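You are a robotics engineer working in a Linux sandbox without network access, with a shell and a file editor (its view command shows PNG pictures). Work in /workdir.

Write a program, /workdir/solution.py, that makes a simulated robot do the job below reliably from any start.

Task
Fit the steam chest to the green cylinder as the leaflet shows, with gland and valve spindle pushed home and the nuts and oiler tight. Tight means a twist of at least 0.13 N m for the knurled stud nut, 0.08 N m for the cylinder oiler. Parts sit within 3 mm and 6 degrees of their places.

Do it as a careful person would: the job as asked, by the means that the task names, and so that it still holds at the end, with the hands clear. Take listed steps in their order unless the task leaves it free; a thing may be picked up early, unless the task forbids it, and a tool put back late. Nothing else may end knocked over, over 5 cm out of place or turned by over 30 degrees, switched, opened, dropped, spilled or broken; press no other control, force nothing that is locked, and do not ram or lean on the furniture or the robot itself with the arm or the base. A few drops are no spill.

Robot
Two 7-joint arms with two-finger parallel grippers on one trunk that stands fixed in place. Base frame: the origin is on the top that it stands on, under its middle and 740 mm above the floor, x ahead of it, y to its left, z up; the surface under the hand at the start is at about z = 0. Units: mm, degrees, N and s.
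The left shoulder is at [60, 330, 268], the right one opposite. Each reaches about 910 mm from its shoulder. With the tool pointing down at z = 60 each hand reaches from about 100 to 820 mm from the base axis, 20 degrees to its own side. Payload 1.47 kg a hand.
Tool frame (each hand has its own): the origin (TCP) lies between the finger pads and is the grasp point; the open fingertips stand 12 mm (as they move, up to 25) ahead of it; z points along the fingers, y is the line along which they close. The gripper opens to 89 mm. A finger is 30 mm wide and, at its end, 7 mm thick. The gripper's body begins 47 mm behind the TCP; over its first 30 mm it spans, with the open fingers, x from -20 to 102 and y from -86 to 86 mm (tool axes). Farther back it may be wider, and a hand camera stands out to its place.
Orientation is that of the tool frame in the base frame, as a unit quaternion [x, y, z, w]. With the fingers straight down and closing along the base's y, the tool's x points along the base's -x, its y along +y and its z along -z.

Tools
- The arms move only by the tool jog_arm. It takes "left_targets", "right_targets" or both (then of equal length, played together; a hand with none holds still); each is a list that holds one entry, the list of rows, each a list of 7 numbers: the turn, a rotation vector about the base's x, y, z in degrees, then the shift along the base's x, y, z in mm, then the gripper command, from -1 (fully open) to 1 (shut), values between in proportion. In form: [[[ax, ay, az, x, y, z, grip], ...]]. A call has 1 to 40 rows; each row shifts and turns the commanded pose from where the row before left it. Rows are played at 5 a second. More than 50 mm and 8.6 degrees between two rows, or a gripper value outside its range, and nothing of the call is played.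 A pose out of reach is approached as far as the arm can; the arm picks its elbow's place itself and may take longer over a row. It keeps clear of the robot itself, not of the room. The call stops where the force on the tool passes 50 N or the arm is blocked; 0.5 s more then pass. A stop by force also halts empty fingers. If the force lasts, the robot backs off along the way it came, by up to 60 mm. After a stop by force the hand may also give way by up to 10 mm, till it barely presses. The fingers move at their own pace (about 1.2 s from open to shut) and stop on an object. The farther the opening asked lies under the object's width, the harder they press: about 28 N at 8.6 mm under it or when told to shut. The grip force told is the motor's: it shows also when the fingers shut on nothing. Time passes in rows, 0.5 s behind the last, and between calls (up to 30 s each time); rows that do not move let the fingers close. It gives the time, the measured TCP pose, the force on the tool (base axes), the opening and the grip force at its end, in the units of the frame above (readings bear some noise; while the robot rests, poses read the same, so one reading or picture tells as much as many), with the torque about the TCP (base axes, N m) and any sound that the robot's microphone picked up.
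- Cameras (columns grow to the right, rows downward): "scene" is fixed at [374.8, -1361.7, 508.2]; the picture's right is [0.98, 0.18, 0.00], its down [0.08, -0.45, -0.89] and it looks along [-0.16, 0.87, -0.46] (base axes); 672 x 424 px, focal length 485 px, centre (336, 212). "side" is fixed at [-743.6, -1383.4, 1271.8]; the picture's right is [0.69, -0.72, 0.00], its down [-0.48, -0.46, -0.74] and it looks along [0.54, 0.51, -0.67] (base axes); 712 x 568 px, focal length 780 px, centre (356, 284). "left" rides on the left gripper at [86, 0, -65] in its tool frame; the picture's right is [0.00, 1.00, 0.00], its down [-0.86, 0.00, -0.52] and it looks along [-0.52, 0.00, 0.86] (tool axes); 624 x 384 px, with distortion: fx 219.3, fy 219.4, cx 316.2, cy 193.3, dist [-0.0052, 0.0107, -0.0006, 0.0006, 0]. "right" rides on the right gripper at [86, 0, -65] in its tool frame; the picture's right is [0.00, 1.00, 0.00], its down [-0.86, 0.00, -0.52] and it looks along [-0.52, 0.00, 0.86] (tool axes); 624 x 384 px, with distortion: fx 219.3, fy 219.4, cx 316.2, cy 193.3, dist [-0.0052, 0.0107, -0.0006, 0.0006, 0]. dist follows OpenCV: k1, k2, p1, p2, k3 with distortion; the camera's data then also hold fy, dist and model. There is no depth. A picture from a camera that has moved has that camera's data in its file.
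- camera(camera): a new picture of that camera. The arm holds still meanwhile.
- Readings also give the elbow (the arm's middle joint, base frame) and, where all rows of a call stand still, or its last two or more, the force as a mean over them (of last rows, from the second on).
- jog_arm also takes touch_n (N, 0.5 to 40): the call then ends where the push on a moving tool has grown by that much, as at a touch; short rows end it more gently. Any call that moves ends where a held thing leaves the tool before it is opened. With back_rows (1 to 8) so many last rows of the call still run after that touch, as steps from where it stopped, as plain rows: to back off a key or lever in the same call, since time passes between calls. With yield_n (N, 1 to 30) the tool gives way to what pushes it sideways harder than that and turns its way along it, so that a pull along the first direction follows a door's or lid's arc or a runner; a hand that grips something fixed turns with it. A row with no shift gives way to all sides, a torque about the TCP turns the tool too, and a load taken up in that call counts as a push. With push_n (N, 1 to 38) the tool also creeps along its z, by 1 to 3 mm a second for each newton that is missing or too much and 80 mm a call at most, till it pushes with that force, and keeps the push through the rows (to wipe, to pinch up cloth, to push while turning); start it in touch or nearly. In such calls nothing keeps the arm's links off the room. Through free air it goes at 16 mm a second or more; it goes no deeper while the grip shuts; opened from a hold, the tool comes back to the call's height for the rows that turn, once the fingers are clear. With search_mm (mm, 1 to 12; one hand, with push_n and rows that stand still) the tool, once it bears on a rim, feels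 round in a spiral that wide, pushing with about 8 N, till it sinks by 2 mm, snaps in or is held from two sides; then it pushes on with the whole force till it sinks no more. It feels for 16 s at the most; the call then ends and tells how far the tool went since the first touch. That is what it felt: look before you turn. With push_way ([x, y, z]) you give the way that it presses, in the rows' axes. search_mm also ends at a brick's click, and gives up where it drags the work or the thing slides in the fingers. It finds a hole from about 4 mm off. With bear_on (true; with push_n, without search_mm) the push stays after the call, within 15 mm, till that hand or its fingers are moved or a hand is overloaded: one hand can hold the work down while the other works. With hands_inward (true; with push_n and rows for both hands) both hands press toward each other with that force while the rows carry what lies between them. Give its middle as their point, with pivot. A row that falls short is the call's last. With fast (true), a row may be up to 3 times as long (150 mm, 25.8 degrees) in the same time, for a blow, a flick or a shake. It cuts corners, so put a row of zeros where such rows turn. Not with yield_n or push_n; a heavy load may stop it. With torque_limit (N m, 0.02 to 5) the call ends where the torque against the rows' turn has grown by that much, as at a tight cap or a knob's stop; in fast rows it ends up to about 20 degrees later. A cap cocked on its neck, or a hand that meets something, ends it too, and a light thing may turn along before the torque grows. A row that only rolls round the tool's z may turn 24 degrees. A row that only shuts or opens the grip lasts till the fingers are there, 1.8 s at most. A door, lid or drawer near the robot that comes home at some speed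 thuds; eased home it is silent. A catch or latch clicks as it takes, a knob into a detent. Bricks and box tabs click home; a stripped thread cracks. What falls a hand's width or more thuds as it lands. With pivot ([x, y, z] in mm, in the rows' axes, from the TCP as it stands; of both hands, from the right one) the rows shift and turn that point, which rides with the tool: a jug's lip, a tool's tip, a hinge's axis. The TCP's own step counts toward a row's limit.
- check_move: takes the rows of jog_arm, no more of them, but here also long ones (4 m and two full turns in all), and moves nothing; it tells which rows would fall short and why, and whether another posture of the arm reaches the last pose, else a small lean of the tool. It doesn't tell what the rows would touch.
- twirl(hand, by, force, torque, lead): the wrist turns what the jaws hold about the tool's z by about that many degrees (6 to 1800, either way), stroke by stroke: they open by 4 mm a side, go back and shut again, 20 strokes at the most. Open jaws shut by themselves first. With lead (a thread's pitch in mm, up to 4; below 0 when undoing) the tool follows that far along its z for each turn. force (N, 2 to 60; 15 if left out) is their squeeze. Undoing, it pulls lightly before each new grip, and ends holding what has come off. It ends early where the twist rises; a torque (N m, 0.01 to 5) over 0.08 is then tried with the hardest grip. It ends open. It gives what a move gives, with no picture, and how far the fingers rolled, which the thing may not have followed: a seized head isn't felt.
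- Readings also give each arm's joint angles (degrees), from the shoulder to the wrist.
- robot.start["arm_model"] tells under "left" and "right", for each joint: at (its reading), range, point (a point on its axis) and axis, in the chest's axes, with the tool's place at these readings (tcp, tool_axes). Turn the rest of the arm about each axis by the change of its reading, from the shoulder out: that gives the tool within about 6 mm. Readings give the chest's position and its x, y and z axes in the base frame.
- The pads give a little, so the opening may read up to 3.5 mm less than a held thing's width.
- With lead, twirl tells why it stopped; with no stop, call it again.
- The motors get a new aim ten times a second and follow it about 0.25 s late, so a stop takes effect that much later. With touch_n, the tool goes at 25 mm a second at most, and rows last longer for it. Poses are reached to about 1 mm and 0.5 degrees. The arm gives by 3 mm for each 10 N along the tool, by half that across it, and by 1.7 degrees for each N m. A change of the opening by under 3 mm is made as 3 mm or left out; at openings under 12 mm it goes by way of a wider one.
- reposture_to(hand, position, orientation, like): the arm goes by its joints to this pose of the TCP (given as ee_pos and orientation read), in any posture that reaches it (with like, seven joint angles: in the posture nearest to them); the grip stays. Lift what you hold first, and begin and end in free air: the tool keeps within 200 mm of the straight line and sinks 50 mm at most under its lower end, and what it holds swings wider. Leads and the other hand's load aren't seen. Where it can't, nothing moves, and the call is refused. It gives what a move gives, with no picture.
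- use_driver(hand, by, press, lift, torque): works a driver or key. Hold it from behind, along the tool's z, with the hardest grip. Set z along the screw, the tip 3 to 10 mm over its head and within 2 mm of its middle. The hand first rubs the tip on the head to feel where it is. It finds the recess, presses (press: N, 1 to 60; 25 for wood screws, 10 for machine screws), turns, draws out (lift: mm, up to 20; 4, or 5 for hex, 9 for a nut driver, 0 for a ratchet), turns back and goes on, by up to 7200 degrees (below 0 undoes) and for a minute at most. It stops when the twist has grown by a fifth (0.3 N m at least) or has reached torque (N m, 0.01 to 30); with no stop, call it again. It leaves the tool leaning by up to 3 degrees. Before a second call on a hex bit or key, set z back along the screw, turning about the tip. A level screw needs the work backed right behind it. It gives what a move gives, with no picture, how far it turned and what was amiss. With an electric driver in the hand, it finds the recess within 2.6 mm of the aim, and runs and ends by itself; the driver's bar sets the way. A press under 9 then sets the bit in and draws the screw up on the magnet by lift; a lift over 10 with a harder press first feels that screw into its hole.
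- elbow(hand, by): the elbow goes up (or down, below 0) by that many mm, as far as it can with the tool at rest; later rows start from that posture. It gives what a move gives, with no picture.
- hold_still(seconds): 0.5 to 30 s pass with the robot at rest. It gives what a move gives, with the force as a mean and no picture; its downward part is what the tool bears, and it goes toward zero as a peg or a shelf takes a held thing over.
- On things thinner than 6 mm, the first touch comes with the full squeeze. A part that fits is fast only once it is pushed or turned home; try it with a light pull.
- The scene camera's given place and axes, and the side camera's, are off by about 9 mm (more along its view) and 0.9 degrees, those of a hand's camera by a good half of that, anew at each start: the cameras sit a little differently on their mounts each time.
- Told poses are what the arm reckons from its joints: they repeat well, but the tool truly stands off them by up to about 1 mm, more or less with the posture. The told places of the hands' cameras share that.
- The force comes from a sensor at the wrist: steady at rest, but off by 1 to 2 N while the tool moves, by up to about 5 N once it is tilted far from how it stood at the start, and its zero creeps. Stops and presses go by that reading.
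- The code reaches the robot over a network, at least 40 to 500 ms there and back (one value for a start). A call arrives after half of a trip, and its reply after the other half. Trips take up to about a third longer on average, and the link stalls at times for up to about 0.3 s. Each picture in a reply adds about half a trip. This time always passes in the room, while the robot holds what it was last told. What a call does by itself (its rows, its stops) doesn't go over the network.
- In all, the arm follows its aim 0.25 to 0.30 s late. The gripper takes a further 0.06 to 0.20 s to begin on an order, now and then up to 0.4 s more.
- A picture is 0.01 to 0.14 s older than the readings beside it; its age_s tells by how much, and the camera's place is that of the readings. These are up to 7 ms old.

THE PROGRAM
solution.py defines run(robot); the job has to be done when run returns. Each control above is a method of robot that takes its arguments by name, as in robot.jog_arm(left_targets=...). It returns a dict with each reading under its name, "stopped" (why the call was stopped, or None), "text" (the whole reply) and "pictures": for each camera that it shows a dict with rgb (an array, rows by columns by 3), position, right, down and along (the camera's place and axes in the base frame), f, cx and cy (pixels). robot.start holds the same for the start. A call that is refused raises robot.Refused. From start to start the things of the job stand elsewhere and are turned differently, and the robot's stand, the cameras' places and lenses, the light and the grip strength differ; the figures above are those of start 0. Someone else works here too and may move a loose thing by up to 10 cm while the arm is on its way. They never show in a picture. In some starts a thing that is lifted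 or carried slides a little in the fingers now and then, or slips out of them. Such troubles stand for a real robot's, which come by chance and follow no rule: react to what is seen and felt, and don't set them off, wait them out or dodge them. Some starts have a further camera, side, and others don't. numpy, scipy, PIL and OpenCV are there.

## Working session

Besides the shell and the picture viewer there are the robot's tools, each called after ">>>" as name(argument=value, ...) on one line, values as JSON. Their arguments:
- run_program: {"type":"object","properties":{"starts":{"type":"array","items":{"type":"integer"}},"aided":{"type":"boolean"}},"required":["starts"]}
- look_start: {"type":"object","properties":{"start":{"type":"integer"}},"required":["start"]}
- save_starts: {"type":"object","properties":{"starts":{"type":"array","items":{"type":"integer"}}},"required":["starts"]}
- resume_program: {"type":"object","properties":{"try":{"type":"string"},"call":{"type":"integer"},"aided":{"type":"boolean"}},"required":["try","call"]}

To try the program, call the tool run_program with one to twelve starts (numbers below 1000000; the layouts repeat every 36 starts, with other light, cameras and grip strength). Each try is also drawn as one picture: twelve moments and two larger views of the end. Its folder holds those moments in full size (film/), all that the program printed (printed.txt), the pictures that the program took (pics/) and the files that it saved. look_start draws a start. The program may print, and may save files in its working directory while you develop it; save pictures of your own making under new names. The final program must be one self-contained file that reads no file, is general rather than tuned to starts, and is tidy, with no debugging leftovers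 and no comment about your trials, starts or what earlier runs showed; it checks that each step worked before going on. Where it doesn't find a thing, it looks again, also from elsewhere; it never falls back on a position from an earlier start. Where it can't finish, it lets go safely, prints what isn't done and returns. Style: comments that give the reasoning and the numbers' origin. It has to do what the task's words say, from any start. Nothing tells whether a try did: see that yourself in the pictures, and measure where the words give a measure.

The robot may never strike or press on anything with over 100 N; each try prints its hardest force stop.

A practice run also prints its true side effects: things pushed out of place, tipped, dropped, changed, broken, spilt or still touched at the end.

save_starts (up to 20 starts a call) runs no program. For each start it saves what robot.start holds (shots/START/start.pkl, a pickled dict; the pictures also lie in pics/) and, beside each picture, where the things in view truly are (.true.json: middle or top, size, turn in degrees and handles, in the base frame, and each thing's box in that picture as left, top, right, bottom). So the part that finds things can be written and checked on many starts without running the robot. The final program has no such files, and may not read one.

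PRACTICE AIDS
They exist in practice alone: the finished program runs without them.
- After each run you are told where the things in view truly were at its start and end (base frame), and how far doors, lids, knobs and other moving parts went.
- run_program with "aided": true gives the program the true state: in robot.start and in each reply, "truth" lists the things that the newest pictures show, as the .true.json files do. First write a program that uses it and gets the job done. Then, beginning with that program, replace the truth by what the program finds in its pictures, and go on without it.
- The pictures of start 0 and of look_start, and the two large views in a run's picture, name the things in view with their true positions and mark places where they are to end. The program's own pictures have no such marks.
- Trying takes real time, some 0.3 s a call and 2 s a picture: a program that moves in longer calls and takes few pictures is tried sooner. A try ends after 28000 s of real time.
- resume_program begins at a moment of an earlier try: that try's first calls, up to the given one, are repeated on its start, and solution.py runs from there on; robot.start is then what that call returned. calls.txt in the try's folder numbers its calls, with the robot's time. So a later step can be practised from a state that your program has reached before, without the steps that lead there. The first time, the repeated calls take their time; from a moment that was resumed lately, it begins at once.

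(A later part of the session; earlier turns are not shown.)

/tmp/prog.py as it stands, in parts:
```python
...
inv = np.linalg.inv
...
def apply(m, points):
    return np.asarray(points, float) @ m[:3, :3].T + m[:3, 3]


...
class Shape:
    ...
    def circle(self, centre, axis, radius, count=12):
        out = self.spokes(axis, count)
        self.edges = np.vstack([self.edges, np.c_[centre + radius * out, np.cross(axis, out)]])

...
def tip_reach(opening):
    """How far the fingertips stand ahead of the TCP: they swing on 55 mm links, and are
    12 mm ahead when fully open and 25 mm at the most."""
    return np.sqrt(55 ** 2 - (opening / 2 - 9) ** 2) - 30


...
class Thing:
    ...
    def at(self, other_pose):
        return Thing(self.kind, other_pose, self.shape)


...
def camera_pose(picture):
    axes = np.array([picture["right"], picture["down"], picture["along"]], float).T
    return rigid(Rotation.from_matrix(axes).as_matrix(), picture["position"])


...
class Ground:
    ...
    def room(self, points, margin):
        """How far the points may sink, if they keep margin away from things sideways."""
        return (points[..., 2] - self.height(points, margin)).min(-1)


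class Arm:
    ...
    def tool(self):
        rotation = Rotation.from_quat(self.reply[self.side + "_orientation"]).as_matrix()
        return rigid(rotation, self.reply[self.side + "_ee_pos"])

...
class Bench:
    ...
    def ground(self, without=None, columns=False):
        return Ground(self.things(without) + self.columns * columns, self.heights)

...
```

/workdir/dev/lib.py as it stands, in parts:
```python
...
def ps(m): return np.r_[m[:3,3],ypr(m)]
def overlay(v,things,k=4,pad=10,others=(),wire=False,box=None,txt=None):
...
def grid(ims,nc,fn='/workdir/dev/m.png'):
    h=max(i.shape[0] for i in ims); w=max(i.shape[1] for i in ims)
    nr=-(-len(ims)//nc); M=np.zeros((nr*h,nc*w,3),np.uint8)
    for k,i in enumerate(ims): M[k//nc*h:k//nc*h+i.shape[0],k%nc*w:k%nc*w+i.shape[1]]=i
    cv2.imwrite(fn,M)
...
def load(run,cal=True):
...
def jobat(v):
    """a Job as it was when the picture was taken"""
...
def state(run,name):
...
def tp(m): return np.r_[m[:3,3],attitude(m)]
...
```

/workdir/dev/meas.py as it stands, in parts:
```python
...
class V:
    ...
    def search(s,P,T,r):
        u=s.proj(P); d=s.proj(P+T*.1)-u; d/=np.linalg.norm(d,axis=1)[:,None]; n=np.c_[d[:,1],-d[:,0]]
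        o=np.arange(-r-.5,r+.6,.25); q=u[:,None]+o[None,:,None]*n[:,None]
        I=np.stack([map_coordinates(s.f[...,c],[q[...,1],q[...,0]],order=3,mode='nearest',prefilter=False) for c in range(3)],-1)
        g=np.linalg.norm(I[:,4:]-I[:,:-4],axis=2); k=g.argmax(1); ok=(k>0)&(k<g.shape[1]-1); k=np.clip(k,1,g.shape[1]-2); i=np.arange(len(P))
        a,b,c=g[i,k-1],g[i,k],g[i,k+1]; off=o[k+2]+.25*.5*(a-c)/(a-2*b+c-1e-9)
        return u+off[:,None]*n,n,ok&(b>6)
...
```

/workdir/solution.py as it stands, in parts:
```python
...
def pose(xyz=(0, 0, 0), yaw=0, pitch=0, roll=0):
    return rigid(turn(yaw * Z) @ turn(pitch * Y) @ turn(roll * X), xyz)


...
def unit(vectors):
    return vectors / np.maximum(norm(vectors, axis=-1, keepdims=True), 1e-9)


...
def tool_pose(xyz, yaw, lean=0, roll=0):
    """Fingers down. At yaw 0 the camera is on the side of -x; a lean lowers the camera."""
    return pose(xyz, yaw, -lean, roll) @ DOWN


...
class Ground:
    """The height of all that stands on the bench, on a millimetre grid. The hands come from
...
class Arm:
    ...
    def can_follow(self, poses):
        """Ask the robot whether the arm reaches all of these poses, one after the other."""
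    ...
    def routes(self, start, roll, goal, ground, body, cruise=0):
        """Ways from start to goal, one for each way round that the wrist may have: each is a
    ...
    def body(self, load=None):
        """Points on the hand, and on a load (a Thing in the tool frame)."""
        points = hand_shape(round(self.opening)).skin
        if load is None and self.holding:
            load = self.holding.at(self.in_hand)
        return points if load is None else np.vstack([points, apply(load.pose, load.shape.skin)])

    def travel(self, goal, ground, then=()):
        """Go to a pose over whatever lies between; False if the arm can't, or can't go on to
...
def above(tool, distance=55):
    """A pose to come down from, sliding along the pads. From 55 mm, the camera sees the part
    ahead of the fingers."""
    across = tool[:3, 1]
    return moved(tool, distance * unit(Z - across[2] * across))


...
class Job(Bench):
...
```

```bash
cd /workdir/dev; cat > z3.py <<'EOF'
from lib import *
ims=[]
for s in (8,17):
  st=pickle.load(open(f'/workdir/shots/{s}/start.pkl','rb'))
  for cam in ('scene','side'):
    if cam not in st['pictures']: continue
    p=st['pictures'][cam]; C=camera_pose(p); k=2
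    im=cv2.resize(p['rgb'][...,::-1],None,fx=k,fy=k,interpolation=cv2.INTER_CUBIC)
    def px(P):
        q=apply(inv(C),P); return tuple(int(k*v) for v in (q[0]/q[2]*p['f']+p['cx']+.5,q[1]/q[2]*p['f']+p['cy']+.5))
    for x,y in((0,0),(60,330),(60,-330)):
        for z in range(0,801,100): cv2.circle(im,px((x,y,z)),3,(0,0,255),-1)
        for a in range(0,360,20): cv2.circle(im,px((x+52*np.cos(np.radians(a)),y+52*np.sin(np.radians(a)),0)),1,(0,255,255),-1)
    c=px((0,0,250)); a=max(c[0]-300,0); b=max(c[1]-330,0); ims.append(im[b:b+560,a:a+600])
grid(ims,2)
EOF
python z3.py
```

```text
(no output)
```

View /workdir/dev/m.png

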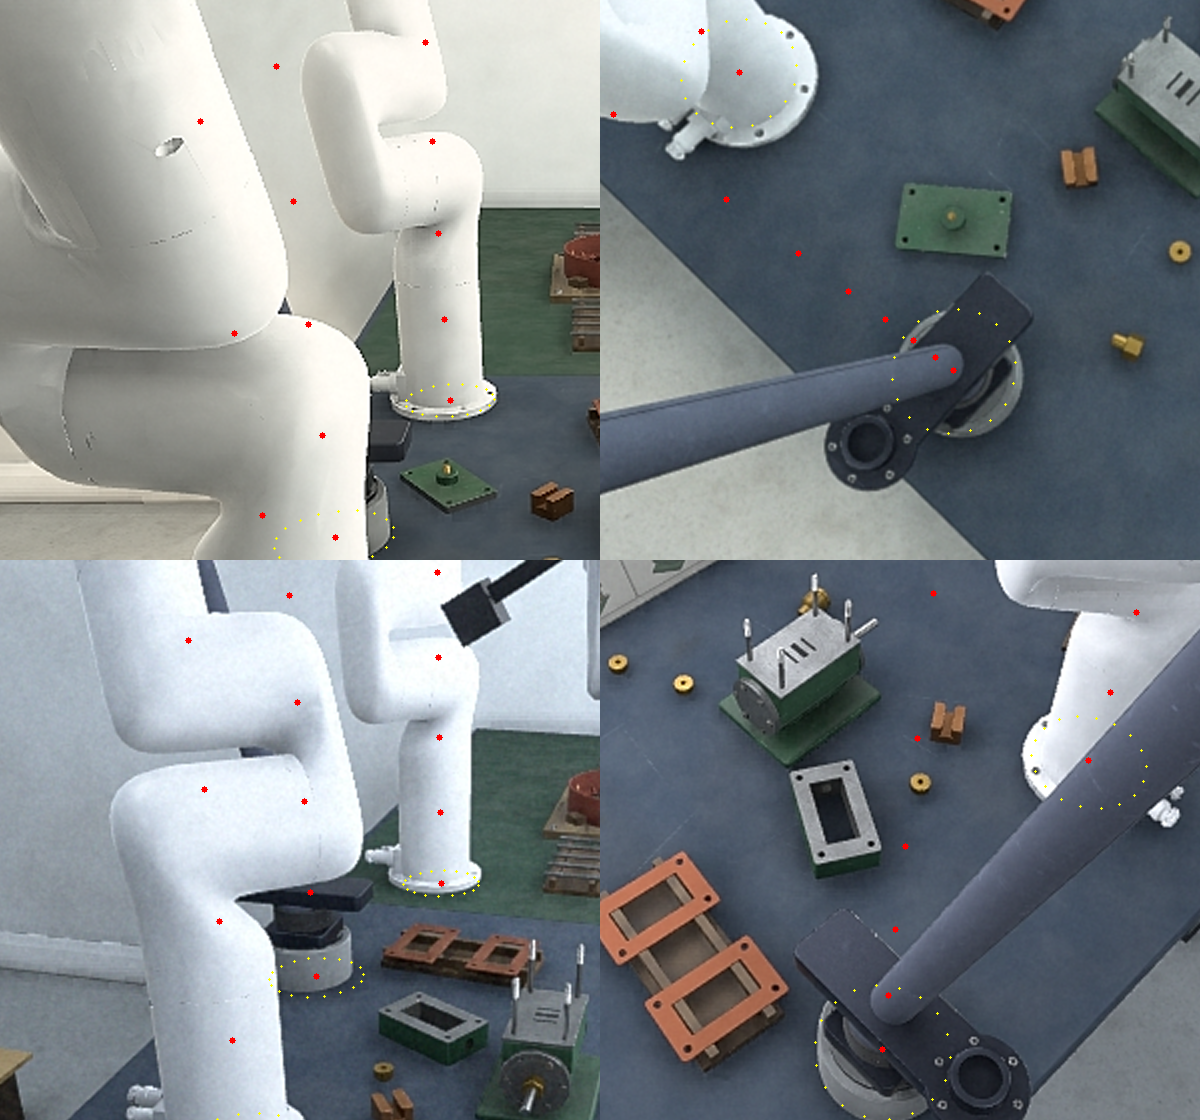

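```bash
cd /workdir/dev; cat > z4.py <<'EOF'
from lib import *
def ray(s,cam,mx,my,ox,oy):
    st=pickle.load(open(f'/workdir/shots/{s}/start.pkl','rb')); p=st['pictures'][cam]; C=camera_pose(p)
    q=apply(inv(C),(0,0,250)); c=[int(2*v) for v in (q[0]/q[2]*p['f']+p['cx']+.5,q[1]/q[2]*p['f']+p['cy']+.5)]
    u=(mx-ox+max(c[0]-300,0))/2-.5; v=(my-oy+max(c[1]-330,0))/2-.5
    return C[:3,3],unit(C[:3,:3]@((u-p['cx'])/p['f'],(v-p['cy'])/p['f'],1))
def lev(r,z): return r[0]+r[1]*(z-r[0][2])/r[1][2]
for z in (100,):
    print([lev(ray(8,'side',*m,600,0),z) for m in ((990,272),(1033,315),(866,440),(945,360))])
    print([lev(ray(17,'side',*m,600,560),z) for m in ((795,945),(840,908),(978,1075),(892,1005))])
# mast as the meeting of two planes
n=[np.cross(ray(8,'side',945,362,600,0)[1],ray(8,'side',600,441,600,0)[1]),np.cross(ray(17,'side',892,1005,600,560)[1],ray(17,'side',1200,675,600,560)[1])]
print(unit(np.cross(*n)))
EOF
python z4.py
cat > x5.py <<'EOF'

def run(robot):
    job=Job(robot); g=Ground([]); out=open('probe.txt','w')
    def probe(arm,tool,tag):
        res='-'
        for poses,final in arm.routes(arm.aim,arm.roll,above(tool),g,arm.body(),200):
            said=[]
            class R:
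                Refused=robot.Refused
                def check_move(s,**k):
                    r=robot.check_move(**k); said.append(r['text']); return r
            arm.robot=R(); ok=arm.can_follow(poses+[tool]); arm.robot=robot
            print(tag,arm.side,*np.round(tp(tool)).astype(int),'roll',round(final),'OK' if ok else said and said[0].split('\n')[0],file=out,flush=True)
            if ok: break
    job.park(job.left) if False else None
    for arm in job.arms:
        side=np.sign(arm.shoulder[1]); arm.travel(tool_pose((160,690*side,300),180+60*side),g)
    R,L=job.right,job.left
    R.opening=L.opening=42
    R.travel(tool_pose((380,-200,220),180),g)
    for r in (134,165,200):
        for yaw in range(0,360,30):
            for lean in (0,10,-10,20,-20,30,-30):
                if r>134 and abs(lean)>20: continue
                probe(R,tool_pose(R.shoulder*(1,1,0)+pose(yaw=30)[:3,0]*r+(0,0,28),30+yaw+5,lean),f'own{r}')
    for xy in ((91,99),(130,0),(91,-99)):
        for yaw in range(7,360,30):
            for lean in (0,20,-20): probe(R,tool_pose((*xy,25),yaw,lean),'mast')
    for k,park in enumerate((tool_pose((160,-690,300),120),tool_pose((-150,-640,330),60))):
        print('park',R.travel(park,g),R.reply['right_joint angles'],file=out)
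        if k==0: L.travel(tool_pose((380,100,220),180),g)
        for xy in ((177,-264),(127,-214),(60,-190)):
            for yaw in range(5,360,30):
                for lean in (0,20,-20): probe(L,tool_pose((*xy,28),yaw,lean),f'other{k}')
EOF
cd ..; { cat src/*.py; echo 'def note(*a): pass'; echo 'def tp(m): return np.r_[m[:3,3],attitude(m)]'; cat dev/x5.py; } > solution.py; python -c "import ast;ast.parse(open('solution.py').read())"
```

```text
[array([ 74.91,  14.9 , 100.  ]), array([ 73.03, -32.84, 100.  ]), array([-78.73,  -4.65, 100.  ]), array([  3.14,  -6.78, 100.  ])]
[array([ 72.85,  21.44, 100.  ]), array([ 71.88, -22.35, 100.  ]), array([-79.31,  -3.68, 100.  ]), array([ -6.26,   3.07, 100.  ])]
[-0.24  0.    0.97]
```

>>> run_program(starts=[17], aided=true)

```text
start 17: the program ran to its end; ended at 287 s after 600 calls; force stops 0; side effects: none; picture: runs/046_start17/film.png
truly, at the start (base frame, mm): copper gasket middle [116.0, 66.0, 21.0], turned -96.0 degrees; steam chest middle [175.0, -114.0, 13.0], turned -29.0 degrees; slide valve middle [178.0, -263.0, 11.0], turned -55.0 degrees; brass gland middle [438.0, -398.0, 10.0], turned 36.0 degrees; valve spindle middle [169.0, -470.0, 25.0], turned -70.0 degrees; copper gasket middle [211.0, 56.0, 21.0], turned -96.0 degrees; chest cover middle [443.0, 36.0, 13.0], turned -80.0 degrees; cylinder oiler middle [376.0, -276.0, 12.0], turned 99.0 degrees; knurled stud nut middle [449.0, -84.0, 6.0], turned -21.0 degrees; knurled stud nut middle [150.0, -197.0, 6.0], turned 145.0 degrees; knurled stud nut middle [385.0, -114.0, 6.0], turned -34.0 degrees; knurled stud nut middle [271.0, -498.0, 6.0], turned -87.0 degrees; green cylinder middle [296.0, -204.0, 65.0],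 turned -90.0 degrees; leaflet middle [595.0, -255.0, 133.0], turned -92.0 degrees; spindle rest middle [169.0, -473.0, 14.0], turned -70.0 degrees; gasket rack middle [163.0, 61.0, 10.0], turned -96.0 degrees
truly, at the end (base frame, mm): copper gasket middle [116.0, 66.0, 21.0], turned -96.0 degrees; steam chest middle [175.0, -114.0, 13.0], turned -29.0 degrees; slide valve middle [178.0, -263.0, 11.0], turned -55.0 degrees; brass gland middle [438.0, -398.0, 10.0], turned 36.0 degrees; valve spindle middle [169.0, -470.0, 25.0], turned -70.0 degrees; copper gasket middle [211.0, 56.0, 21.0], turned -96.0 degrees; chest cover middle [443.0, 36.0, 13.0], turned -80.0 degrees; cylinder oiler middle [376.0, -276.0, 12.0], turned 99.0 degrees; knurled stud nut middle [449.0, -84.0, 6.0], turned -21.0 degrees; knurled stud nut middle [150.0, -197.0, 6.0], turned 145.0 degrees; knurled stud nut middle [385.0, -114.0, 6.0], turned -34.0 degrees; knurled stud nut middle [271.0, -498.0, 6.0], turned -87.0 degrees; domed hub cap middle [381.0, 305.0, 12.0], turned -90.0 degrees; gasket rack middle [163.0, 61.0, 10.0], turned -96.0 degrees; steel spoke middle [256.0, 325.0, 22.0], turned 1.0 degrees; flanged axle bush middle [356.0, 380.0, 26.0], turned -90.0 degrees
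```

```bash
cd /workdir/runs/046_start17; grep ^park probe.txt; python - <<'EOF'
import collections,re
T=collections.OrderedDict()
for l in open('probe.txt'):
    w=l.split()
    if w[0]=='park': continue
    key=(w[0],w[2],w[3]); yaw,lean=int(w[5]),int(w[6]); r='OK' if w[10]=='OK' else ('b' if "robot's body" in l else 'a' if 'other arm' in l else 's' if 'stretched' in l else 'j')+(re.search(r'short by (\d+)',l).group(1) if 'short by' in l else '?')+('+' if 'another posture' in l else '')
    T.setdefault(key,{}).setdefault(lean,{}); d=T[key][lean]
    if d.get(yaw)!='OK': d[yaw]=r
for k,v in T.items():
    ys=sorted(v[0]); print(k); print('    ',*['%5d'%y for y in ys])
    for lean in sorted(v): print('%4d'%lean,*['%5s'%v[lean].get(y,'') for y in ys])
EOF
grep -v "OK$" probe.txt | grep -v "another posture" | shuf -n 5 | cut -c1-330
```

```text
park True [-35.9, -25.3, -31.7, 125.6, -13.4, 76.4, -1.9]
park True [-64.2, -32.5, -45.2, 119.4, -22.6, 85.2, 17.8]
('own134', '176', '-263')
      -175  -145  -115   -85   -55   -25     5    35    65    95   125   155
 -30   j86   j62    j8   j30    b3    OK    OK    OK    OK    OK    b6   j21
 -20   j31   j28   j55    j5    b6    OK  b25+    b8    OK    OK    b7   j56
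 -10   j42   j42   j30   j36   j11  j28+   b32   b30    j5  j37+   j13   j19
   0  j19+  j20+  j21+   j21   j21   j21   b45   b14    j4   j18   j19   j19
  10  b11+    OK  b14+  j35+   j19   j21   b29   j42   j24   j35    j9  j28+
  20    OK    OK    OK    OK    b9   j57   b80   j26   j54    j4   b20    OK
  30    OK    OK    OK    OK    b7   j21    b0   j93   b11   j29   b42    OK
('own165', '203', '-247')
      -175  -145  -115   -85   -55   -25     5    35    65    95   125   155
 -20   j29   j31   j64  j14+    OK    OK    OK    OK    OK    OK  b18+   j53
 -10  j42+  j43+  j30+   j7+  b19+    OK    OK    OK    OK   b8+  j19+  j12+
   0  j28+  j28+  j28+  j30+  j29+  j28+  b55+   b13  j10+  j27+  j27+  j28+
  10    OK    OK    OK    OK  j28+  j13+   b41   j43  j34+   j5+    OK    OK
  20    OK    OK    OK    OK    OK  j53+   b99   j30    b6  j13+    OK    OK
('own200', '233', '-230')
      -175  -145  -115   -85   -55   -25     5    35    65    95   125   155
 -20   j18  j28+  j31+    OK    OK    OK    OK    OK    OK    OK    OK  j43+
 -10  j47+   j7+  j44+    OK    OK    OK    OK    OK    OK    OK    OK    OK
   0    OK    OK    OK    OK    OK    OK    OK    OK    OK    OK    OK    OK
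  10    OK    OK    OK    OK    OK    OK  b37+  j56+   j5+  b25+    OK    OK
  20    OK    OK    OK    OK    OK  j47+   b56   j18  b10+  b34+    OK    OK
('mast', '91', '99')
      -173  -143  -113   -83   -53   -23     7    37    67    97   127   157
 -20    OK    OK    OK    OK    OK    OK    OK    OK   a32   a46  a80+    OK
   0    OK    OK    OK    OK    OK    OK    OK    OK    OK    OK    OK    OK
  20    OK    OK   a32   a46  a74+    OK    OK   b16    OK    OK    OK    OK
('mast', '130', '0')
      -173  -143  -113   -83   -53   -23     7    37    67    97   127   157
 -20    OK    OK    OK    OK    OK    OK    OK    OK    OK    OK    OK    OK
   0    OK    OK    OK    OK    OK    OK    OK    OK    OK    OK    OK    OK
  20    OK    OK    OK    OK    OK    OK   b13    OK    OK    OK    OK    OK
('mast', '91', '-99')
      -173  -143  -113   -83   -53   -23     7    37    67    97   127   157
 -20    OK    OK  j11+  j40+    OK    OK    OK    OK    OK    OK    OK    OK
   0    OK    OK    OK    OK    OK    OK    OK    OK    OK    OK    OK    OK
  20    OK    OK    OK    OK   b10    OK    OK    OK  b71+  j40+  b11+    OK
('other0', '177', '-264')
      -175  -145  -115   -85   -55   -25     5    35    65    95   125   155
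 -20    a8   a83   a28   j13   j20  a56+  a73+   b46    OK  a16+   a66  a109
   0   a24   a24   a24   a24   a46   a24   a10   a97   a36    a9   a25   a24
  20    OK    OK    OK   a7+   a65   a24   a10  a103   a38   a13    b4    OK
('other0', '127', '-214')
      -175  -145  -115   -85   -55   -25     5    35    65    95   125   155
 -20   a20   a25   j14    a4   a14   a16 a114+ a111+   b31    OK    OK  a114
   0   a72   a69    j7   a61   a34   a61   a33   a36   a63   a42   a45    a6
  20    OK    OK    OK    OK    OK  a120   a33   a36   a76   a59   a41   a17
('other0', '60', '-190')
      -175  -145  -115   -85   -55   -25     5    35    65    95   125   155
 -20   a14   a28    a7  a115    a5   a39    a4   a9+ a108+    OK    OK   a6+
   0   a71   a87   a88   a71    a6   a47   a33   a12   a12   a71    a7   a51
  20    a4    OK    OK    OK   a6+   a3+   a33   a12   a12   a92    a7   a42
('other1', '177', '-264')
      -175  -145  -115   -85   -55   -25     5    35    65    95   125   155
 -20    a9   a10    a8   j13   j20 a106+  a19+  a114    OK    OK   a11   a18
   0   a96   a97   a41    a7   a85   a43    a6    a5   a69    a5   a64   a35
  20    OK    OK    OK    OK   a11   a43    a6    a5   a91    a5   a13    OK
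('other1', '127', '-214')
      -175  -145  -115   -85   -55   -25     5    35    65    95   125   155
 -20   a25   a38   a18    a3    a7   a27   a6+  a25+  a120    OK    OK   a13
   0  a120  a119    j7   a42    a5   a42   a40   a19   a22   a83    a6   a75
  20    OK    OK    OK    OK  b36+    a6   a40   a19   a22  a109    a6   a36
('other1', '60', '-190')
      -175  -145  -115   -85   -55   -25     5    35    65    95   125   155
 -20   a26   a33   a20   a19   a92   a42  a18+  a22+  a17+  a74+    OK  a17+
   0   a23    a4    j3   a19   a22   a23   a27   a17   a35   a93   a93   a94
  20  a18+   a4+   j3+    OK    OK   a2+    a7   a17   a35  a107  a101   a53
other1 left 127 -214 28 -115 -20 0 roll 212 left hand would fall short: row 13, 14, 15, 16 (row 13: the arm would meet the other arm; short by 18.0 mm and 16.0 degrees; no clear posture reaches the last pose from here; it does with the tool turned by [-28.0, -9.0, -7.0] degrees about the base axes)
own134 right 176 -263 28 -85 0 0 roll -65 right hand would fall short: row 8, 9 (row 8: joint 2, 4 at its end (1 is at the shoulder); short by 21.0 mm and 0.0 degrees; no clear posture reaches the last pose from here; it does with the tool turned by [-1.0, 15.0, 0.0] degrees about the base axes)
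other1 left 60 -190 28 125 0 0 roll -35 left hand would fall short: row 6, 7, 8, 9 (row 6: the arm would meet the other arm; short by 93.0 mm and 0.0 degrees; no clear posture reaches the last pose from here; it does with the tool turned by [-12.0, -9.0, 0.0] degrees about the base axes)
other0 left 127 -214 28 -55 0 0 roll 152 left hand would fall short: row 13, 14 (row 13: the arm would meet the other arm; short by 61.0 mm and 0.0 degrees; no clear posture reaches the last pose from here; it does with the tool turned by [-9.0, 12.0, 0.0] degrees about the base axes)
mast right 91 -99 25 -53 20 0 roll -45 right hand would fall short: row 8, 9 (row 8: the arm would meet the robot's body; short by 10.0 mm and 0.0 degrees; no clear posture reaches the last pose from here; it does with the tool turned by [5.0, 29.0, -7.0] degrees about the base axes)
```

```bash
cd /workdir; awk '$1>=196 && $1<=222 || (/#/ && p) {print; p=1} $1>222{exit}' runs/045_start5/log.txt | sed 's/the force on the tool changed by as much as was asked.*/TOUCH/; s/ (\(left\|right\) hand)//; s/jog_a //; s/, /,/g; s/  */ /g' | cut -c1-170; cd dev; python - <<'EOF'
from lib import *
V,_=load('045_start5')
for v in V:
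    if 190<v.n<225: print(v.n,[(t.kind[:4],ps(t.pose)[:4].round().astype(int).tolist()) for t in v.truth if t.kind in('cylinder','spindle')])
EOF
```

```text
192 [('spin', [279, -363, 25, -91]), ('cyli', [296, 15, 0, -90])]
206 [('spin', [279, -363, 25, -91]), ('cyli', [296, 15, 0, -90])]
209 [('spin', [279, -363, 25, -91])]
218 [('spin', [296, -17, 172, -90]), ('cyli', [301, 44, 0, -79])]
221 [('spin', [294, -165, 91, -90]), ('cyli', [301, 44, 0, -79])]
```

```bash
cd /workdir; dev/L 045_start3 2 175 | head -64
```

```text
===== 2 the slide valve cpu 32 real 246
81 160s r 14 [474.8 -51.7 86.2 122.4 -0. -0.2] e [-0.3 0.3 0.5] F [-0.2,0.3,-0.2] T [-0.03,-0.04,0.01] w 44.5 J7 113.3 el 513 
82 camera right
84 162s r 1 [475.6 -52.7 86.4 122.4 -0. -0.2] e [ 0.3 -0.1 0.7] F [-0.5,0.0,0.2] T [-0.01,-0.09,0.01] w 44.5 J7 113.1 el 513 
 # grasp valve (array([1.,0.,0.]),30) [475.31 -52.62 30.67 122.2 0. 0. ] 0
85 165s r 14 {'touch_n': 6} [475.4 -53. 31. 122.4 -0. -0.2] e [ 0.1 -0.4 0.3] F [-0.5,0.3,0.2] T [-0.04,-0.08,0.01] w 44.5 J7 117.4 el 492 
86 167s r 1 [475.4 -53. 31.1 121.8 -0. -0.2] e [ 0.1 -0.3 0.3] F [-0.4,0.2,-0.2] T [-0.03,-0.05,0.01] w 30.1 J7 117.8 el 492 
87 168s r 3 [475. -52.9 38.8 121.8 -0. -0.2] e [-0.3 -0.2 0. ] F [-0.1,0.1,-1.2] T [-0.03,-0.03,0.01] w 30.1 J7 117.1 el 496 
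88 170s r 3 [475. -53.2 61.2 121.8 -0. -0.2] e [-0.3 -0.5 0.4] F [-0.1,0.2,-1.3] T [-0.03,-0.02,0.0] w 30.1 J7 116.0 el 503 
90 174s r 15 [ 252.6 -384.3 158. -179.9 0.3 0.1] e [0.2 0.2 0.4] F [0.1,0.2,-1.3] T [-0.03,0.02,-0.01] w 30.1 J7 27.2 el 357 
91 camera right
 # assembly [ 297.27 -384.62 -0.18 -89.87 -0. -0.01] 0.71 420
92 175s r 3 [ 296.2 -384.5 158.1 -179.9 0.1 -0. ] e [0.7 0.4 0.4] F [-0.5,0.2,-1.2] T [-0.04,-0.09,0.0] w 30.1 J7 29.9 el 399 
93 178s r 9 {'touch_n': 5} [ 296.1 -385.2 116.3 -179.9 0.1 0.1] e [ 0.6 -0.3 -0. ] F [0.0,0.0,-1.4] T [-0.01,-0.01,0.01] w 30.1 J7 30.8 el 402 
94 179s r 1 [ 295.2 -384.5 117. -179.9 0. 0. ] e [0.1 0.3 0.7] F [0.1,0.0,-1.3] T [-0.02,0.0,0.0] w 30.1 J7 30.8 el 401 
95 180s r 1 [ 296. -385.3 116.6 -179.9 0.1 0.1] e [ 0.7 -0.2 0.3] F [-0.2,0.0,-1.4] T [-0.01,-0.05,-0.01] w 30.1 J7 30.8 el 402 
96 181s r 1 [ 295.1 -384.5 117. -179.9 0. 0. ] e [0.2 0.3 0.7] F [0.0,0.1,-1.0] T [-0.03,-0.02,0.0] w 30.1 J7 30.8 el 401 
97 183s r 9 {'touch_n': 3} [ 295.4 -384.8 112.5 -179.9 0.1 0.1] e [0.5 0. 6.8] F [0.0,0.6,0.4] T [-0.08,0.01,0.01] w 30.1 J7 31.0 el 402 stopped in row 6: TOUCH
 # slide valve 4.2 [ 0. 0.5 1.4 -0.05 0.03 0.01]
98 188s r 24 {'push_n': 3,'push_way': [-0.0,-0.0,-1.0]} [ 295.5 -384.3 110.4 179.9 -0.2 -0. ] e [ 0.1 0.5 -2.1] F [0.1,1.2,3.4] T [-0.05,0.03,-0.01] w 30.1 J7 31.2 el 402 
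99 189s r 1 [ 295.5 -384.3 110.4 179.9 -0.1 0.1] e [ 0.1 0.3 -0. ] F [-0.9,0.0,3.1] T [0.02,-0.05,0.01] w 30.1 J7 31.2 el 402 
100 190s r 6 {'touch_n': 3} [ 295.5 -384.4 110.4 179.9 -0.1 0.1] e [0.1 0.2 6.2] F [0.1,-0.1,0.4] T [-0.05,-0.04,0.0] w 30.1 J7 31.2 el 402 stopped in row 3: TOUCH
 # slide valve 2.1 [ 0.1 -0.2 1.4 -0.02 -0.02 0. ]
101 196s r 24 {'push_n': 3,'push_way': [-0.0,-0.0,-1.0]} [ 294.8 -383.6 110.6 -179.8 -0.2 0.1] e [-0.7 0.8 0.2] F [0.2,0.8,0.7] T [-0.04,0.04,-0.01] w 30.1 J7 31.1 el 401 
102 197s r 4 {'touch_n': 3} [ 294.9 -383.7 110.6 -179.8 -0.3 0.1] e [-0.6 0.7 4.1] F [0.2,0.3,0.6] T [-0.01,0.01,-0.01] w 30.1 J7 31.1 el 400 stopped in row 2: TOUCH
 # slide valve 2.3 [ 0.2 0.2 1.6 0.02 0.03 -0.01]
103 199s r 1 [ 294.9 -383.7 110.5 -179.8 -0.3 0.1] e [ 0. 0. -0.1] F [0.1,0.5,0.4] T [-0.09,0.01,0.0] w 41.6 J7 31.1 el 400 
104 200s r 3 [ 295.6 -384.2 120.7 -179.8 -0.3 0.1] e [ 0.7 -0.5 0.1] F [-0.2,0.0,-0.3] T [-0.01,-0.04,-0.01] w 41.6 J7 30.8 el 399 
105 202s r 3 [ 295.2 -383.7 156.3 -179.7 -0.3 0.1] e [ 0.3 -0.1 0.7] F [0.1,-0.1,0.1] T [0.02,0.0,0.01] w 41.6 J7 30.3 el 394 
107 203s r 2 [ 253.3 -385.6 157.1 -180. 0.1 -0.1] e [ 1. -0.9 -0.7] F [0.1,0.1,-0.2] T [-0.02,0.01,0.0] w 88.4 J7 27.6 el 352 
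108 camera right
 # assembly [ 297.39 -384.7 -0.26 -89.97 -0.01 0.02] 0.74 363
 # seated valve [-0.96 -0.99 0.02] 0.2621302497897411 1.0 0.88
110 208s r 15 [ 297. -424.9 179.4 90.3 0.2 0.1] e [-0.4 -0.3 0.6] F [0.0,0.2,0.1] T [-0.02,0.0,0.01] w 88.4 J7 99.8 el 463 
111 camera right
 # assembly [ 297.44 -383.97 -0.03 -89.96 0.04 -0.07] 0.76 352
 # seated valve [-0.33 -1.13 0.04] 0.8991789269912992 0.88 0.86
 # SETBACK the valve is not in its place
===== 2 the slide valve cpu 34 real 316
113 210s r 2 [ 295.9 -383.8 162.3 90.8 -0.2 -0.3] e [-0.6 -0.1 -0.5] F [0.2,0.0,0.0] T [-0.01,0.01,0.01] w 41.6 J7 105.3 el 467 
114 camera right
 # assembly [ 297.21 -384.37 0.16 -89.93 0.05 -0.01] 0.76 347
116 213s r 1 [ 296.1 -384.3 162.5 90.2 0.1 0.2] e [-0. -0.4 -0.3] F [0.1,-0.2,0.0] T [0.02,-0.01,0.0] w 41.6 J7 105.5 el 469 
 # grasp valve (array([0.,1.,0.]),28) [ 296.04 -383.87 107.79 90.21 0. 0.09] 0
117 217s r 14 {'touch_n': 6} [ 296.7 -384. 108.1 90.2 0.1 0.2] e [ 0.7 -0.1 0.3] F [-0.1,0.0,0.1] T [-0.01,-0.03,0.01] w 41.6 J7 106.7 el 489 
118 218s r 1 [ 296.5 -383.9 108.1 90.3 0.1 0.2] e [ 0.3 -0. 0.3] F [-0.5,0.2,-0.1] T [-0.01,-0.04,0.01] w 28.4 J7 106.7 el 489 
119 220s r 3 [ 296.3 -383.7 116.9 90.2 0.1 0.2] e [0.1 0.2 1.1] F [0.2,0.2,-1.3] T [-0.03,0.02,-0.01] w 28.4 J7 106.1 el 486 
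120 221s r 3 [ 296.4 -383.7 138.6 90.3 0.1 0.2] e [0.2 0.2 0.5] F [0.6,0.0,-1.6] T [0.0,0.07,0.0] w 28.4 J7 105.9 el 476 
122 227s r 27 [ 298.3 -429.2 168. -90.3 -0.2 -0.1] e [-0.1 0.2 0.1] F [0.5,-0.6,-1.3] T [0.09,0.06,0.0] w 28.4 J7 -57.2 el 307 
123 camera right
 # assembly [ 297.24 -384.82 -0.31 -90.03 -0.06 -0.06] 0.77 393
124 229s r 3 [ 297.8 -381.6 168. -90.3 0.6 -0.3] e [-0.2 0.8 0.1] F [0.3,-0.2,-1.5] T [0.03,0.01,0.01] w 28.4 J7 -48.7 el 327 
125 232s r 11 {'touch_n': 5} [ 298.4 -382.1 116.3 -90.2 0.8 -0.3] e [0.4 0.3 0.4] F [0.0,0.4,-1.3] T [-0.05,-0.02,-0.01] w 28.4 J7 -48.9 el 314 
126 233s r 1 [ 298.4 -382.1 116.5 -90.3 0.8 -0.3] e [0.6 0.5 0.5] F [0.0,0.3,-1.3] T [-0.03,-0.02,-0.01] w 28.4 J7 -48.9 el 314 
127 234s r 1 [ 298.1 -383. 116.5 -90.3 0.8 -0.3] e [ 0.6 -0.1 0.5] F [0.0,0.2,-1.3] T [-0.04,0.0,0.0] w 28.4 J7 -49.1 el 313 
128 235s r 1 [ 297.9 -382.9 116.4 -90.3 1. -0.3] e [ 0.5 -0.5 0.4] F [0.2,0.0,-1.2] T [0.0,0.02,0.0] w 28.4 J7 -49.1 el 313 
129 237s r 9 {'touch_n': 3} [ 297.3 -382.6 110.6 -90.3 0.8 -0.3] e [-0.1 -0.2 5.1] F [0.1,0.2,0.8] T [-0.02,-0.02,-0.01] w 28.4 J7 -49.1 el 312 stopped in row 8: TOUCH
 # slide valve 2.7 [-0.1 0.2 2. -0.02 -0.04 -0.01]
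130 243s r 24 {'push_n': 3,'push_way': [-0.0,-0.0,-1.0]} [ 297.4 -382.1 108.3 -90.2 0.9 -0.1] e [ 0.1 0.5 -2.3] F [0.3,0.9,2.6] T [0.16,-0.02,0.01] w 28.4 J7 -49.2 el 312 
131 244s r 4 {'touch_n': 3} [ 297.4 -382. 108.4 -90.2 1. -0.2] e [0.1 0.6 4.8] F [0.0,-0.8,0.2] T [0.13,-0.01,0.0] w 28.4 J7 -48.9 el 313 stopped in row 3: TOUCH
 # slide valve 0.5 [-0.2 -0.8 1.4 0.13 -0.03 0. ]
132 245s r 1 [ 297.4 -382. 108.4 -90.2 1. -0.2] e [0. 0. 0.] F [0.2,-0.6,-0.2] T [0.07,0.02,0.0] w 40.0 J7 -49.0 el 313 
133 246s r 3 [ 297.3 -381.7 118.4 -90.2 1. -0.2] e [-0.1 0.3 0. ] F [0.4,-0.1,-0.1] T [0.0,0.06,-0.01] w 40.0 J7 -48.9 el 315 
134 248s r 3 [ 297.3 -381.9 153.8 -90.2 1.1 -0.1] e [-0.2 0.1 0.4] F [0.3,-0.4,-0.1] T [0.06,0.04,0.01] w 40.0 J7 -48.9 el 323 
```

```bash
cd /workdir; for r in runs/04[45]_*; do echo "== $r"; awk '/^===== 2 /{f=1} /^===== 3 /{exit} f' $r/log.txt | grep -E "grasp valve|seated valve|slide valve [-0-9]" | sed 's/(array(\[\([01]\)., \([01]\)., 0.\]), [0-9]*)/\1\2/; s/  */ /g' | awk '/grasp/{printf "\n  g%s yaw %s:", $4, $(NF-3)} /slide/{printf " s%s",$4} /seated/{$1=$2=$3=""; gsub(/\.[0-9][0-9][0-9]+/,""); printf " |%s", $0}' | cut -c1-150 | head -10; echo; done 2>/dev/null | grep -v "^$"
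```

```text
== runs/044_start1
 s2.6 s0.8 |   [-1.24 -0.84 -0.25] [ 0.28 -0.19 0.91] 0.66 0.91 [295.85 116.48 -0.14 -89.35 0.06 -0.22] s0.0 |   [-1.31 0.41 -0.14] [ 0.21 -0.08 0.88]
== runs/044_start37
== runs/044_start41
 s0.3 |   [0.37 0.87 0.34] [0.54 0. 0.54] 0.63 0.85 [296.49 15.26 0.08 -90.18 0.01 0.05] s1.2 |   [-1.33 0.24 0.44] [-0.17 -0.4 0. ] 0.62 0.76 [296.27
== runs/044_start44
 s2.6 s1.2 |   [-0.41 1.64 -0.08] [ 1.15 0.08 -0.37] 0.75 0.9 [296.09 17.39 -2.2 -89.78 -0.03 0.07] s0.5 |   [0.05 0.11 1.36] [-2.57 -0.31 -0.44] 1.0 
== runs/044_start5
 s2.5 s0.6 |   [-0.49 1.59 -0.71] [ 0.18 -0.58 -0.52] 0.89 0.91 [296.29 16.2 -0.09 -90.31 0.04 -0.01] s-0.1 |   [ 1.03 -0.26 -0.36] [-0.48 -0.14 -0.42
== runs/044_start56
 s2.0 s-0.2 |   [-0.21 -0.73 0.01] [ 0.66 -0.97 -0.2 ] 0.95 0.91 [295.09 16.08 -0.66 -90.06 0.05 -0.12]
== runs/045_start0
  g10 yaw 0.: s0.2 |   [ 3.02 -0.24 -0.03] 0 1.0 0.9 |   [ 3.4 -0.78 -0.04] 0 0.8 0.84
  g01 yaw 89.35: s1.7 |   [-0.85 1.76 0.1 ] 0 0.88 0.87 |   [-0.93 1.67 0.05] 1 0.8 0.85
  g01 yaw 0.: s0.2 |   [-0.58 0.4 -0.07] 0 0.89 0.88
== runs/045_start12
  g01 yaw 0.: s0.2 |   [-0.98 -0.54 0. ] 0 0.93 0.81
== runs/045_start13
  g01 yaw -20.: s0.3 |   [-0.89 -0.63 -0.02] 1 0.91 0.89
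== runs/045_start14
  g01 yaw 0.: s0.2 |   [ 1.37 0.13 -0.01] 0 0.93 0.85 |   [1.34 0.07 0.01] 0 0.89 0.52
  g10 yaw -0.25: s-0.1 |   [-1.55 1.07 0. ] 0 0.95 0.88 |   [-1.31 0.64 -0.05] 0 0.93 0.52
  g10 yaw -0.27: s0.3 |   [-0.02 0.47 -0.1 ] 0 0.96 0.87
== runs/045_start15
  g01 yaw 10.: s-0.8 |   [ 1.96 1.1 -0.13] 0 0.93 0.87 |   [ 1.88 1.56 -0. ] 0 1.0 0.9
  g10 yaw -179.71: s0.7 |   [-1. 0.02 -0.05] 0 0.98 0.88
== runs/045_start17
== runs/045_start20
  g10 yaw 20.:
  g10 yaw 0.: s2.1 s-0.1 |   [ 1.19 0.76 -0.09] 0 0.96 0.9
== runs/045_start3
  g10 yaw 0.: s4.2 s2.1 s2.3 |   [-0.96 -0.99 0.02] 0 1.0 0.88 |   [-0.33 -1.13 0.04] 0 0.88 0.86
  g01 yaw 90.21: s2.7 s0.5 |   [-2.55 0.96 0.07] 0 0.89 0.84 |   [-1.86 1.07 0.06] 1 0.95 0.87
  g01 yaw 89.37: s-0.1 |   [-1.24 0.81 0. ] 0 0.82 0.83
== runs/045_start41
  g01 yaw 10.: s2.5 s0.6 |   [ 1.75 0.98 -0.05] 0 0.89 0.87 |   [ 1.71 0.85 -0.03] 0 0.89 0.79
  g10 yaw 0.56: s0.4 |   [-0.99 1.32 -0.03] 0 0.93 0.88 |   [-0.72 0.79 -0. ] 0 0.93 0.79
== runs/045_start44
  g10 yaw 0.: s2.0 s-0.4 |   [ 1.01 0.13 -0.09] 0 0.96 0.89
== runs/045_start5
  g01 yaw 10.:
  g01 yaw 0.: s0.5 |   [-0.47 1.2 -0.06] 0 0.84 0.87 |   [-0.3 1.06 -0.06] 0 0.98 0.65
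  g10 yaw 0.: s-0.3 |   [-0.55 0.16 -0.18] 0 0.96 0.9
== runs/045_start8
  g10 yaw 0.: s-0.2 |   [ 1.53 0.15 -0.12] 0 0.98 0.86 |   [ 1.74 -0.2 -0.01] 0 0.96 0.52
  g10 yaw 0.39: s0.2 |   [-1.08 -0.17 -0.02] 0 1.0 0.86
```

```bash
cd /workdir; awk '/^===== 5 /{f=1} f' runs/045_start5/log.txt | head -22 | sed 's/the force on the tool changed by as much as was asked.*/TOUCH/; s/ (\(left\|right\) hand)//; s/jog_a //; s/, /,/g; s/  */ /g' | cut -c1-170; ls runs/045_start5/ | grep -v pkl
```

```text
===== 5 the valve spindle cpu 46 real 508
207 check right 12 every row is in reach
208 391s r 29 [ 278.5 -390.3 88.3 88.4 20.2 -0. ] e [-0.2 -0.5 -1.4] F [0.3,0.2,-0.7] T [0.0,0.07,0.05] w 29.2 J7 37.2 el 548 
209 camera right
210 check right 2 every row is in reach
211 394s r 1 [ 278. -378.5 89. 88.9 20. -0.1] e [-0.3 -0.2 -0.7] F [0.2,0.1,-0.7] T [0.0,0.03,0.05] w 29.2 J7 38.4 el 544 
 # grasp spindle (array([0.,1.,0.]),15) [ 278.27 -378.3 34.72 88.88 20. 0. ] 0
212 398s r 14 {'touch_n': 6} [ 278.4 -378.1 35.1 88.9 20.1 -0. ] e [0.1 0.2 0.4] F [0.3,0.3,-0.4] T [-0.03,0.06,0.06] w 29.2 J7 33.3 el 562 
213 400s r 1 [ 278.4 -378.1 35.2 89. 20. -0.1] e [0.1 0.2 0.4] F [0.4,0.2,-0.5] T [-0.03,0.07,0.06] w 14.5 J7 33.3 el 562 
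214 401s r 3 [ 277.9 -378.7 42.4 88.8 20. -0.1] e [-0.4 -0.4 -0.4] F [0.2,0.2,-1.3] T [-0.03,0.03,0.04] w 14.5 J7 34.2 el 561 
215 402s r 3 [ 277.9 -378.8 65.1 89. 20. -0.1] e [-0.3 -0.5 0.4] F [0.3,0.2,-1.1] T [-0.05,0.05,0.05] w 14.5 J7 35.9 el 553 
216 check right 9 every row is in reach
217 406s r 13 [295.7 -31.4 183.5 89.7 19.8 0.1] e [0. 1.4 0.2] F [0.3,0.4,-1.1] T [-0.04,0.04,0.04] w 14.5 J7 93.0 el 503 
218 camera right
 # assembly [294.3 17.02 -0.15 -88.37 -0.01 -0.01] 0.19 307
 # assembly [300.79 41.8 0.11 -77.92 0. 0.05] 0.52 269
219 412s r 8 [ 293.9 -179.7 183.1 89.7 19. 0. ] e [-0. -0.2 -0.2] F [-0.1,0.5,-1.1] T [-0.08,0.01,0.02] w 14.5 J7 76.9 el 483 
220 416s r 16 {'touch_n': 5} [ 293.8 -179.2 103.3 89.7 19. 0. ] e [-0.1 0.3 -0.7] F [0.3,0.3,-1.0] T [-0.05,0.05,0.05] w 14.5 J7 69.7 el 514 
221 camera right
 # assembly [298.11 18.59 0.85 -89.02 0.01 0.01] 0.37 89
 # assembly [303.39 44.58 0.48 -81.25 -0. 0.02] 0.67 81
222 420s r 3 [ 331.2 -144.1 104.9 98.5 18.5 0. ] e [ 0. -1. -0.6] F [0.3,0.1,-1.0] T [-0.03,0.06,0.05] w 14.5 J7 66.9 el 545 
calls.txt
film
film.png
log.txt
pics
printed.txt
solution.py
```

```bash
cd /workdir/dev; cat > z5.py <<'EOF'
from lib import *
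V,_=load('045_start5'); v=[v for v in V if v.n==218][0]; j=jobat(v)
print([t for t in v.d['truth'] if t['name'] in('valve spindle','green cylinder')])
j2=state('045_start5','s05'); a=j2.right; a.opening=0; sp=[p for p in j2.parts if p.kind=='spindle'][0]; a.holding=sp; a.in_hand=v.d['in_hand']
start=tool_pose((277.9,-378.8,65),89,20); 
for poses,f in a.routes(start,36,v.tool,j2.ground(),a.body(),0):
    for p in poses: print(tp(p)[:3],'tip',apply(p@a.in_hand,(-103,0,0)),'room',j2.ground().room(apply(p,a.body()),15))
    break
ims=[cv2.resize(x.rgb[...,::-1],None,fx=1,fy=1) for x in V if x.n in(206,209,218,221)]
grid(ims,2)
EOF
python z5.py; grep -E "^21[5-8] " ../runs/045_start5/calls.txt | cut -c1-900
```

```text
[{'name': 'valve spindle', 'centre': [296.0, 22.0, 172.0], 'size': [128.0, 15.0, 15.0], 'yaw': -90.0, 'tilt': 14, 'foot_top_z': [161.0, 182.0]}, {'name': 'green cylinder', 'centre': [305.0, 25.0, 65.0], 'size': [162.0, 100.0, 130.0], 'yaw': -79.0, 'tilt': 0, 'foot_top_z': [0.0, 130.0]}]
[ 277.9  -378.8    66.31] tip [ 280.15 -249.64   56.59] room 15.0
[ 296.62 -378.8    66.31] tip [ 298.87 -249.64   56.59] room 17.941373232600753
[ 315.34 -378.8    66.31] tip [ 317.59 -249.64   56.59] room 33.47068661630038
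[ 319.53 -344.18   66.31] tip [ 321.61 -215.02   56.59] room 28.34243020850917
[ 319.07 -309.57   66.31] tip [ 320.98 -180.4    56.59] room 28.34447800246211
[ 313.94 -274.95   66.31] tip [ 315.67 -145.78   56.58] room 21.94786776667111
[ 306.74 -240.33   82.76] tip [ 308.29 -111.17   73.03] room 54.23514653488142
[ 304.59 -205.72  132.81] tip [305.97 -76.55 123.08] room 71.54838934478617
[ 302.44 -171.1   155.25] tip [303.64 -41.93 145.53] room 37.4465890591477
[ 300.29 -136.48  155.25] tip [301.32  -7.31 145.52] room 15.0
[ 298.14 -101.87  155.25] tip [298.99  27.31 145.52] room 37.26166619547851
[295.99 -67.25 169.97] tip [296.66  61.92 160.24] room 42.88796887784929
[293.84 -32.64 183.18] tip [294.34  96.54 173.44] room 28.206789547108144
215 402.5 s jog_arm
216 402.9 s check_move
217 406.5 s jog_arm
218 406.9 s camera
```

View /workdir/dev/m.png

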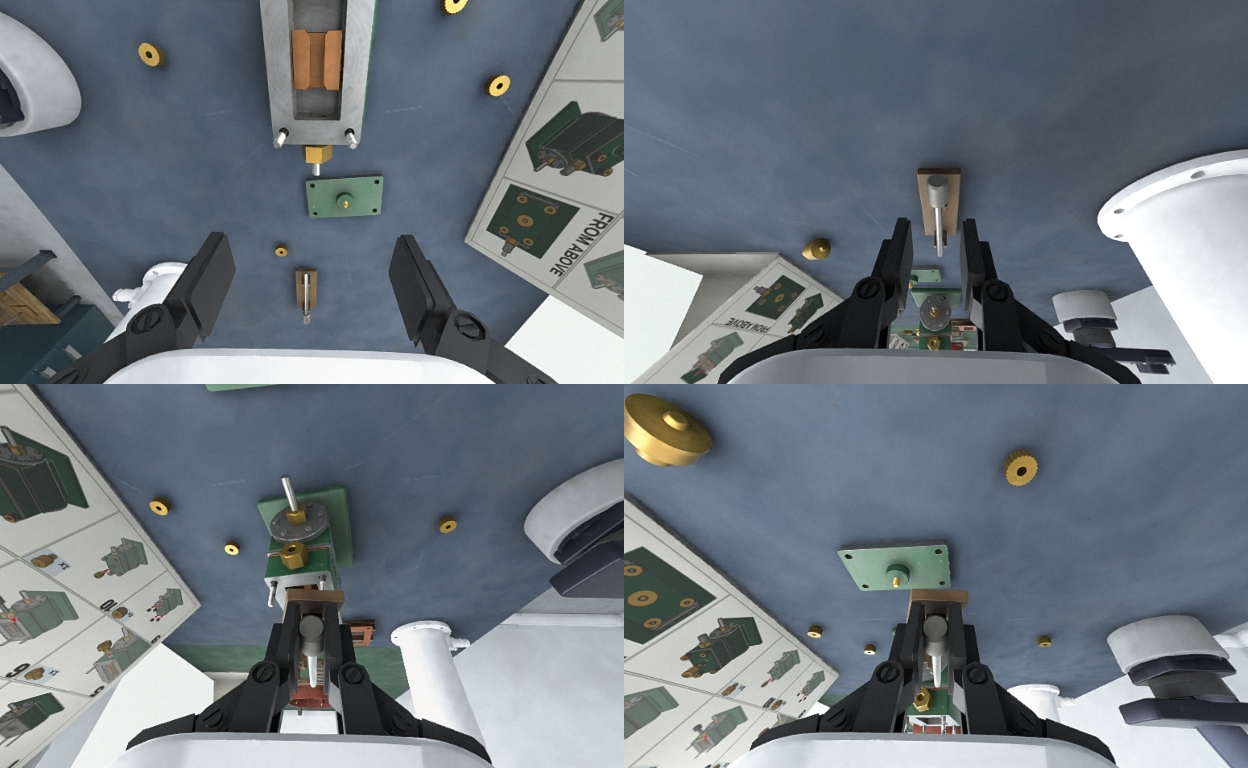

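```bash
cd /workdir/dev; cat > z6.py <<'EOF'
from lib import *
ims=[]
for r in ('045_start5','045_start41','045_start12','045_start0','045_start13','045_start8'):
    V,_=load(r); H=[v for v in V if v.d.get('holding')=='spindle']
    if not H: continue
    v=H[0]; pre=[x for x in V if x.n<v.n][-1]
    g=inv(v.d['in_hand']); print(r,v.n,'tip centre in spindle frame',apply(g,tip_reach(15)*Z),'corners',apply(g,[(s*15,0,tip_reach(15)) for s in(-1,1)]).ravel(),[t for t in v.d['truth'] if 'rest' in t['name']])
    j=jobat(pre); sp=[p for p in j.parts if p.kind=='spindle'][0]; j.arms[0].mount_error=pre.d['mount_error']; j2=jobat(v); sp2=j2.arms[0].holding
    ims.append(overlay(pre,[sp,Thing('rest',sp.pose)],k=3,wire=False,box=(266,140,366,270),txt=r))
    ims.append(overlay(v,[sp2.at(v.tool@v.d['in_hand'])],k=3,box=(266,190,366,320)))
grid(ims,4)
EOF
python z6.py
```

```text
045_start5 218 tip centre in spindle frame [ 17.63   0.   -13.76] corners [  3.54  -0.    -8.63  31.73   0.   -18.89] [{'name': 'spindle rest', 'centre': [302.0, 14.0, 155.0], 'size': [100.0, 35.0, 27.0], 'yaw': -101.0, 'tilt': 7, 'foot_top_z': [136.0, 173.0]}]Traceback (most recent call last):
  File "/workdir/dev/z6.py", line 9, in <module>
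    ims.append(overlay(pre,[sp,Thing('rest',sp.pose)],k=3,wire=False,box=(266,140,366,270),txt=r))
               ~~~~~~~^^^^^^^^^^^^^^^^^^^^^^^^^^^^^^^^^^^^^^^^^^^^^^^^^^^^^^^^^^^^^^^^^^^^^^^^^^^
  File "/workdir/dev/lib.py", line 15, in overlay
    P,T=v.visible_edges(t,list(things)+list(others)); U.append(v.pixels(apply(t.pose,P))); W.append(v.pixels(apply(t.pose,t.shape.corners)))
        ~~~~~~~~~~~~~~~^^^^^^^^^^^^^^^^^^^^^^^^^^^^^
  File "/tmp/prog.py", line 570, in visible_edges
    points, ways = thing.shape.outline(eye)
                   ~~~~~~~~~~~~~~~~~~~^^^^^
  File "/tmp/prog.py", line 208, in outline
    if eye[2] < self.edges[:, 2].max():
                ~~~~~~~~~~~~~~~~~~~~^^
    return umr_maximum(a, axis, None, out, keepdims, initial, where)
ValueError: zero-size array to reduction operation maximum which has no identity
```

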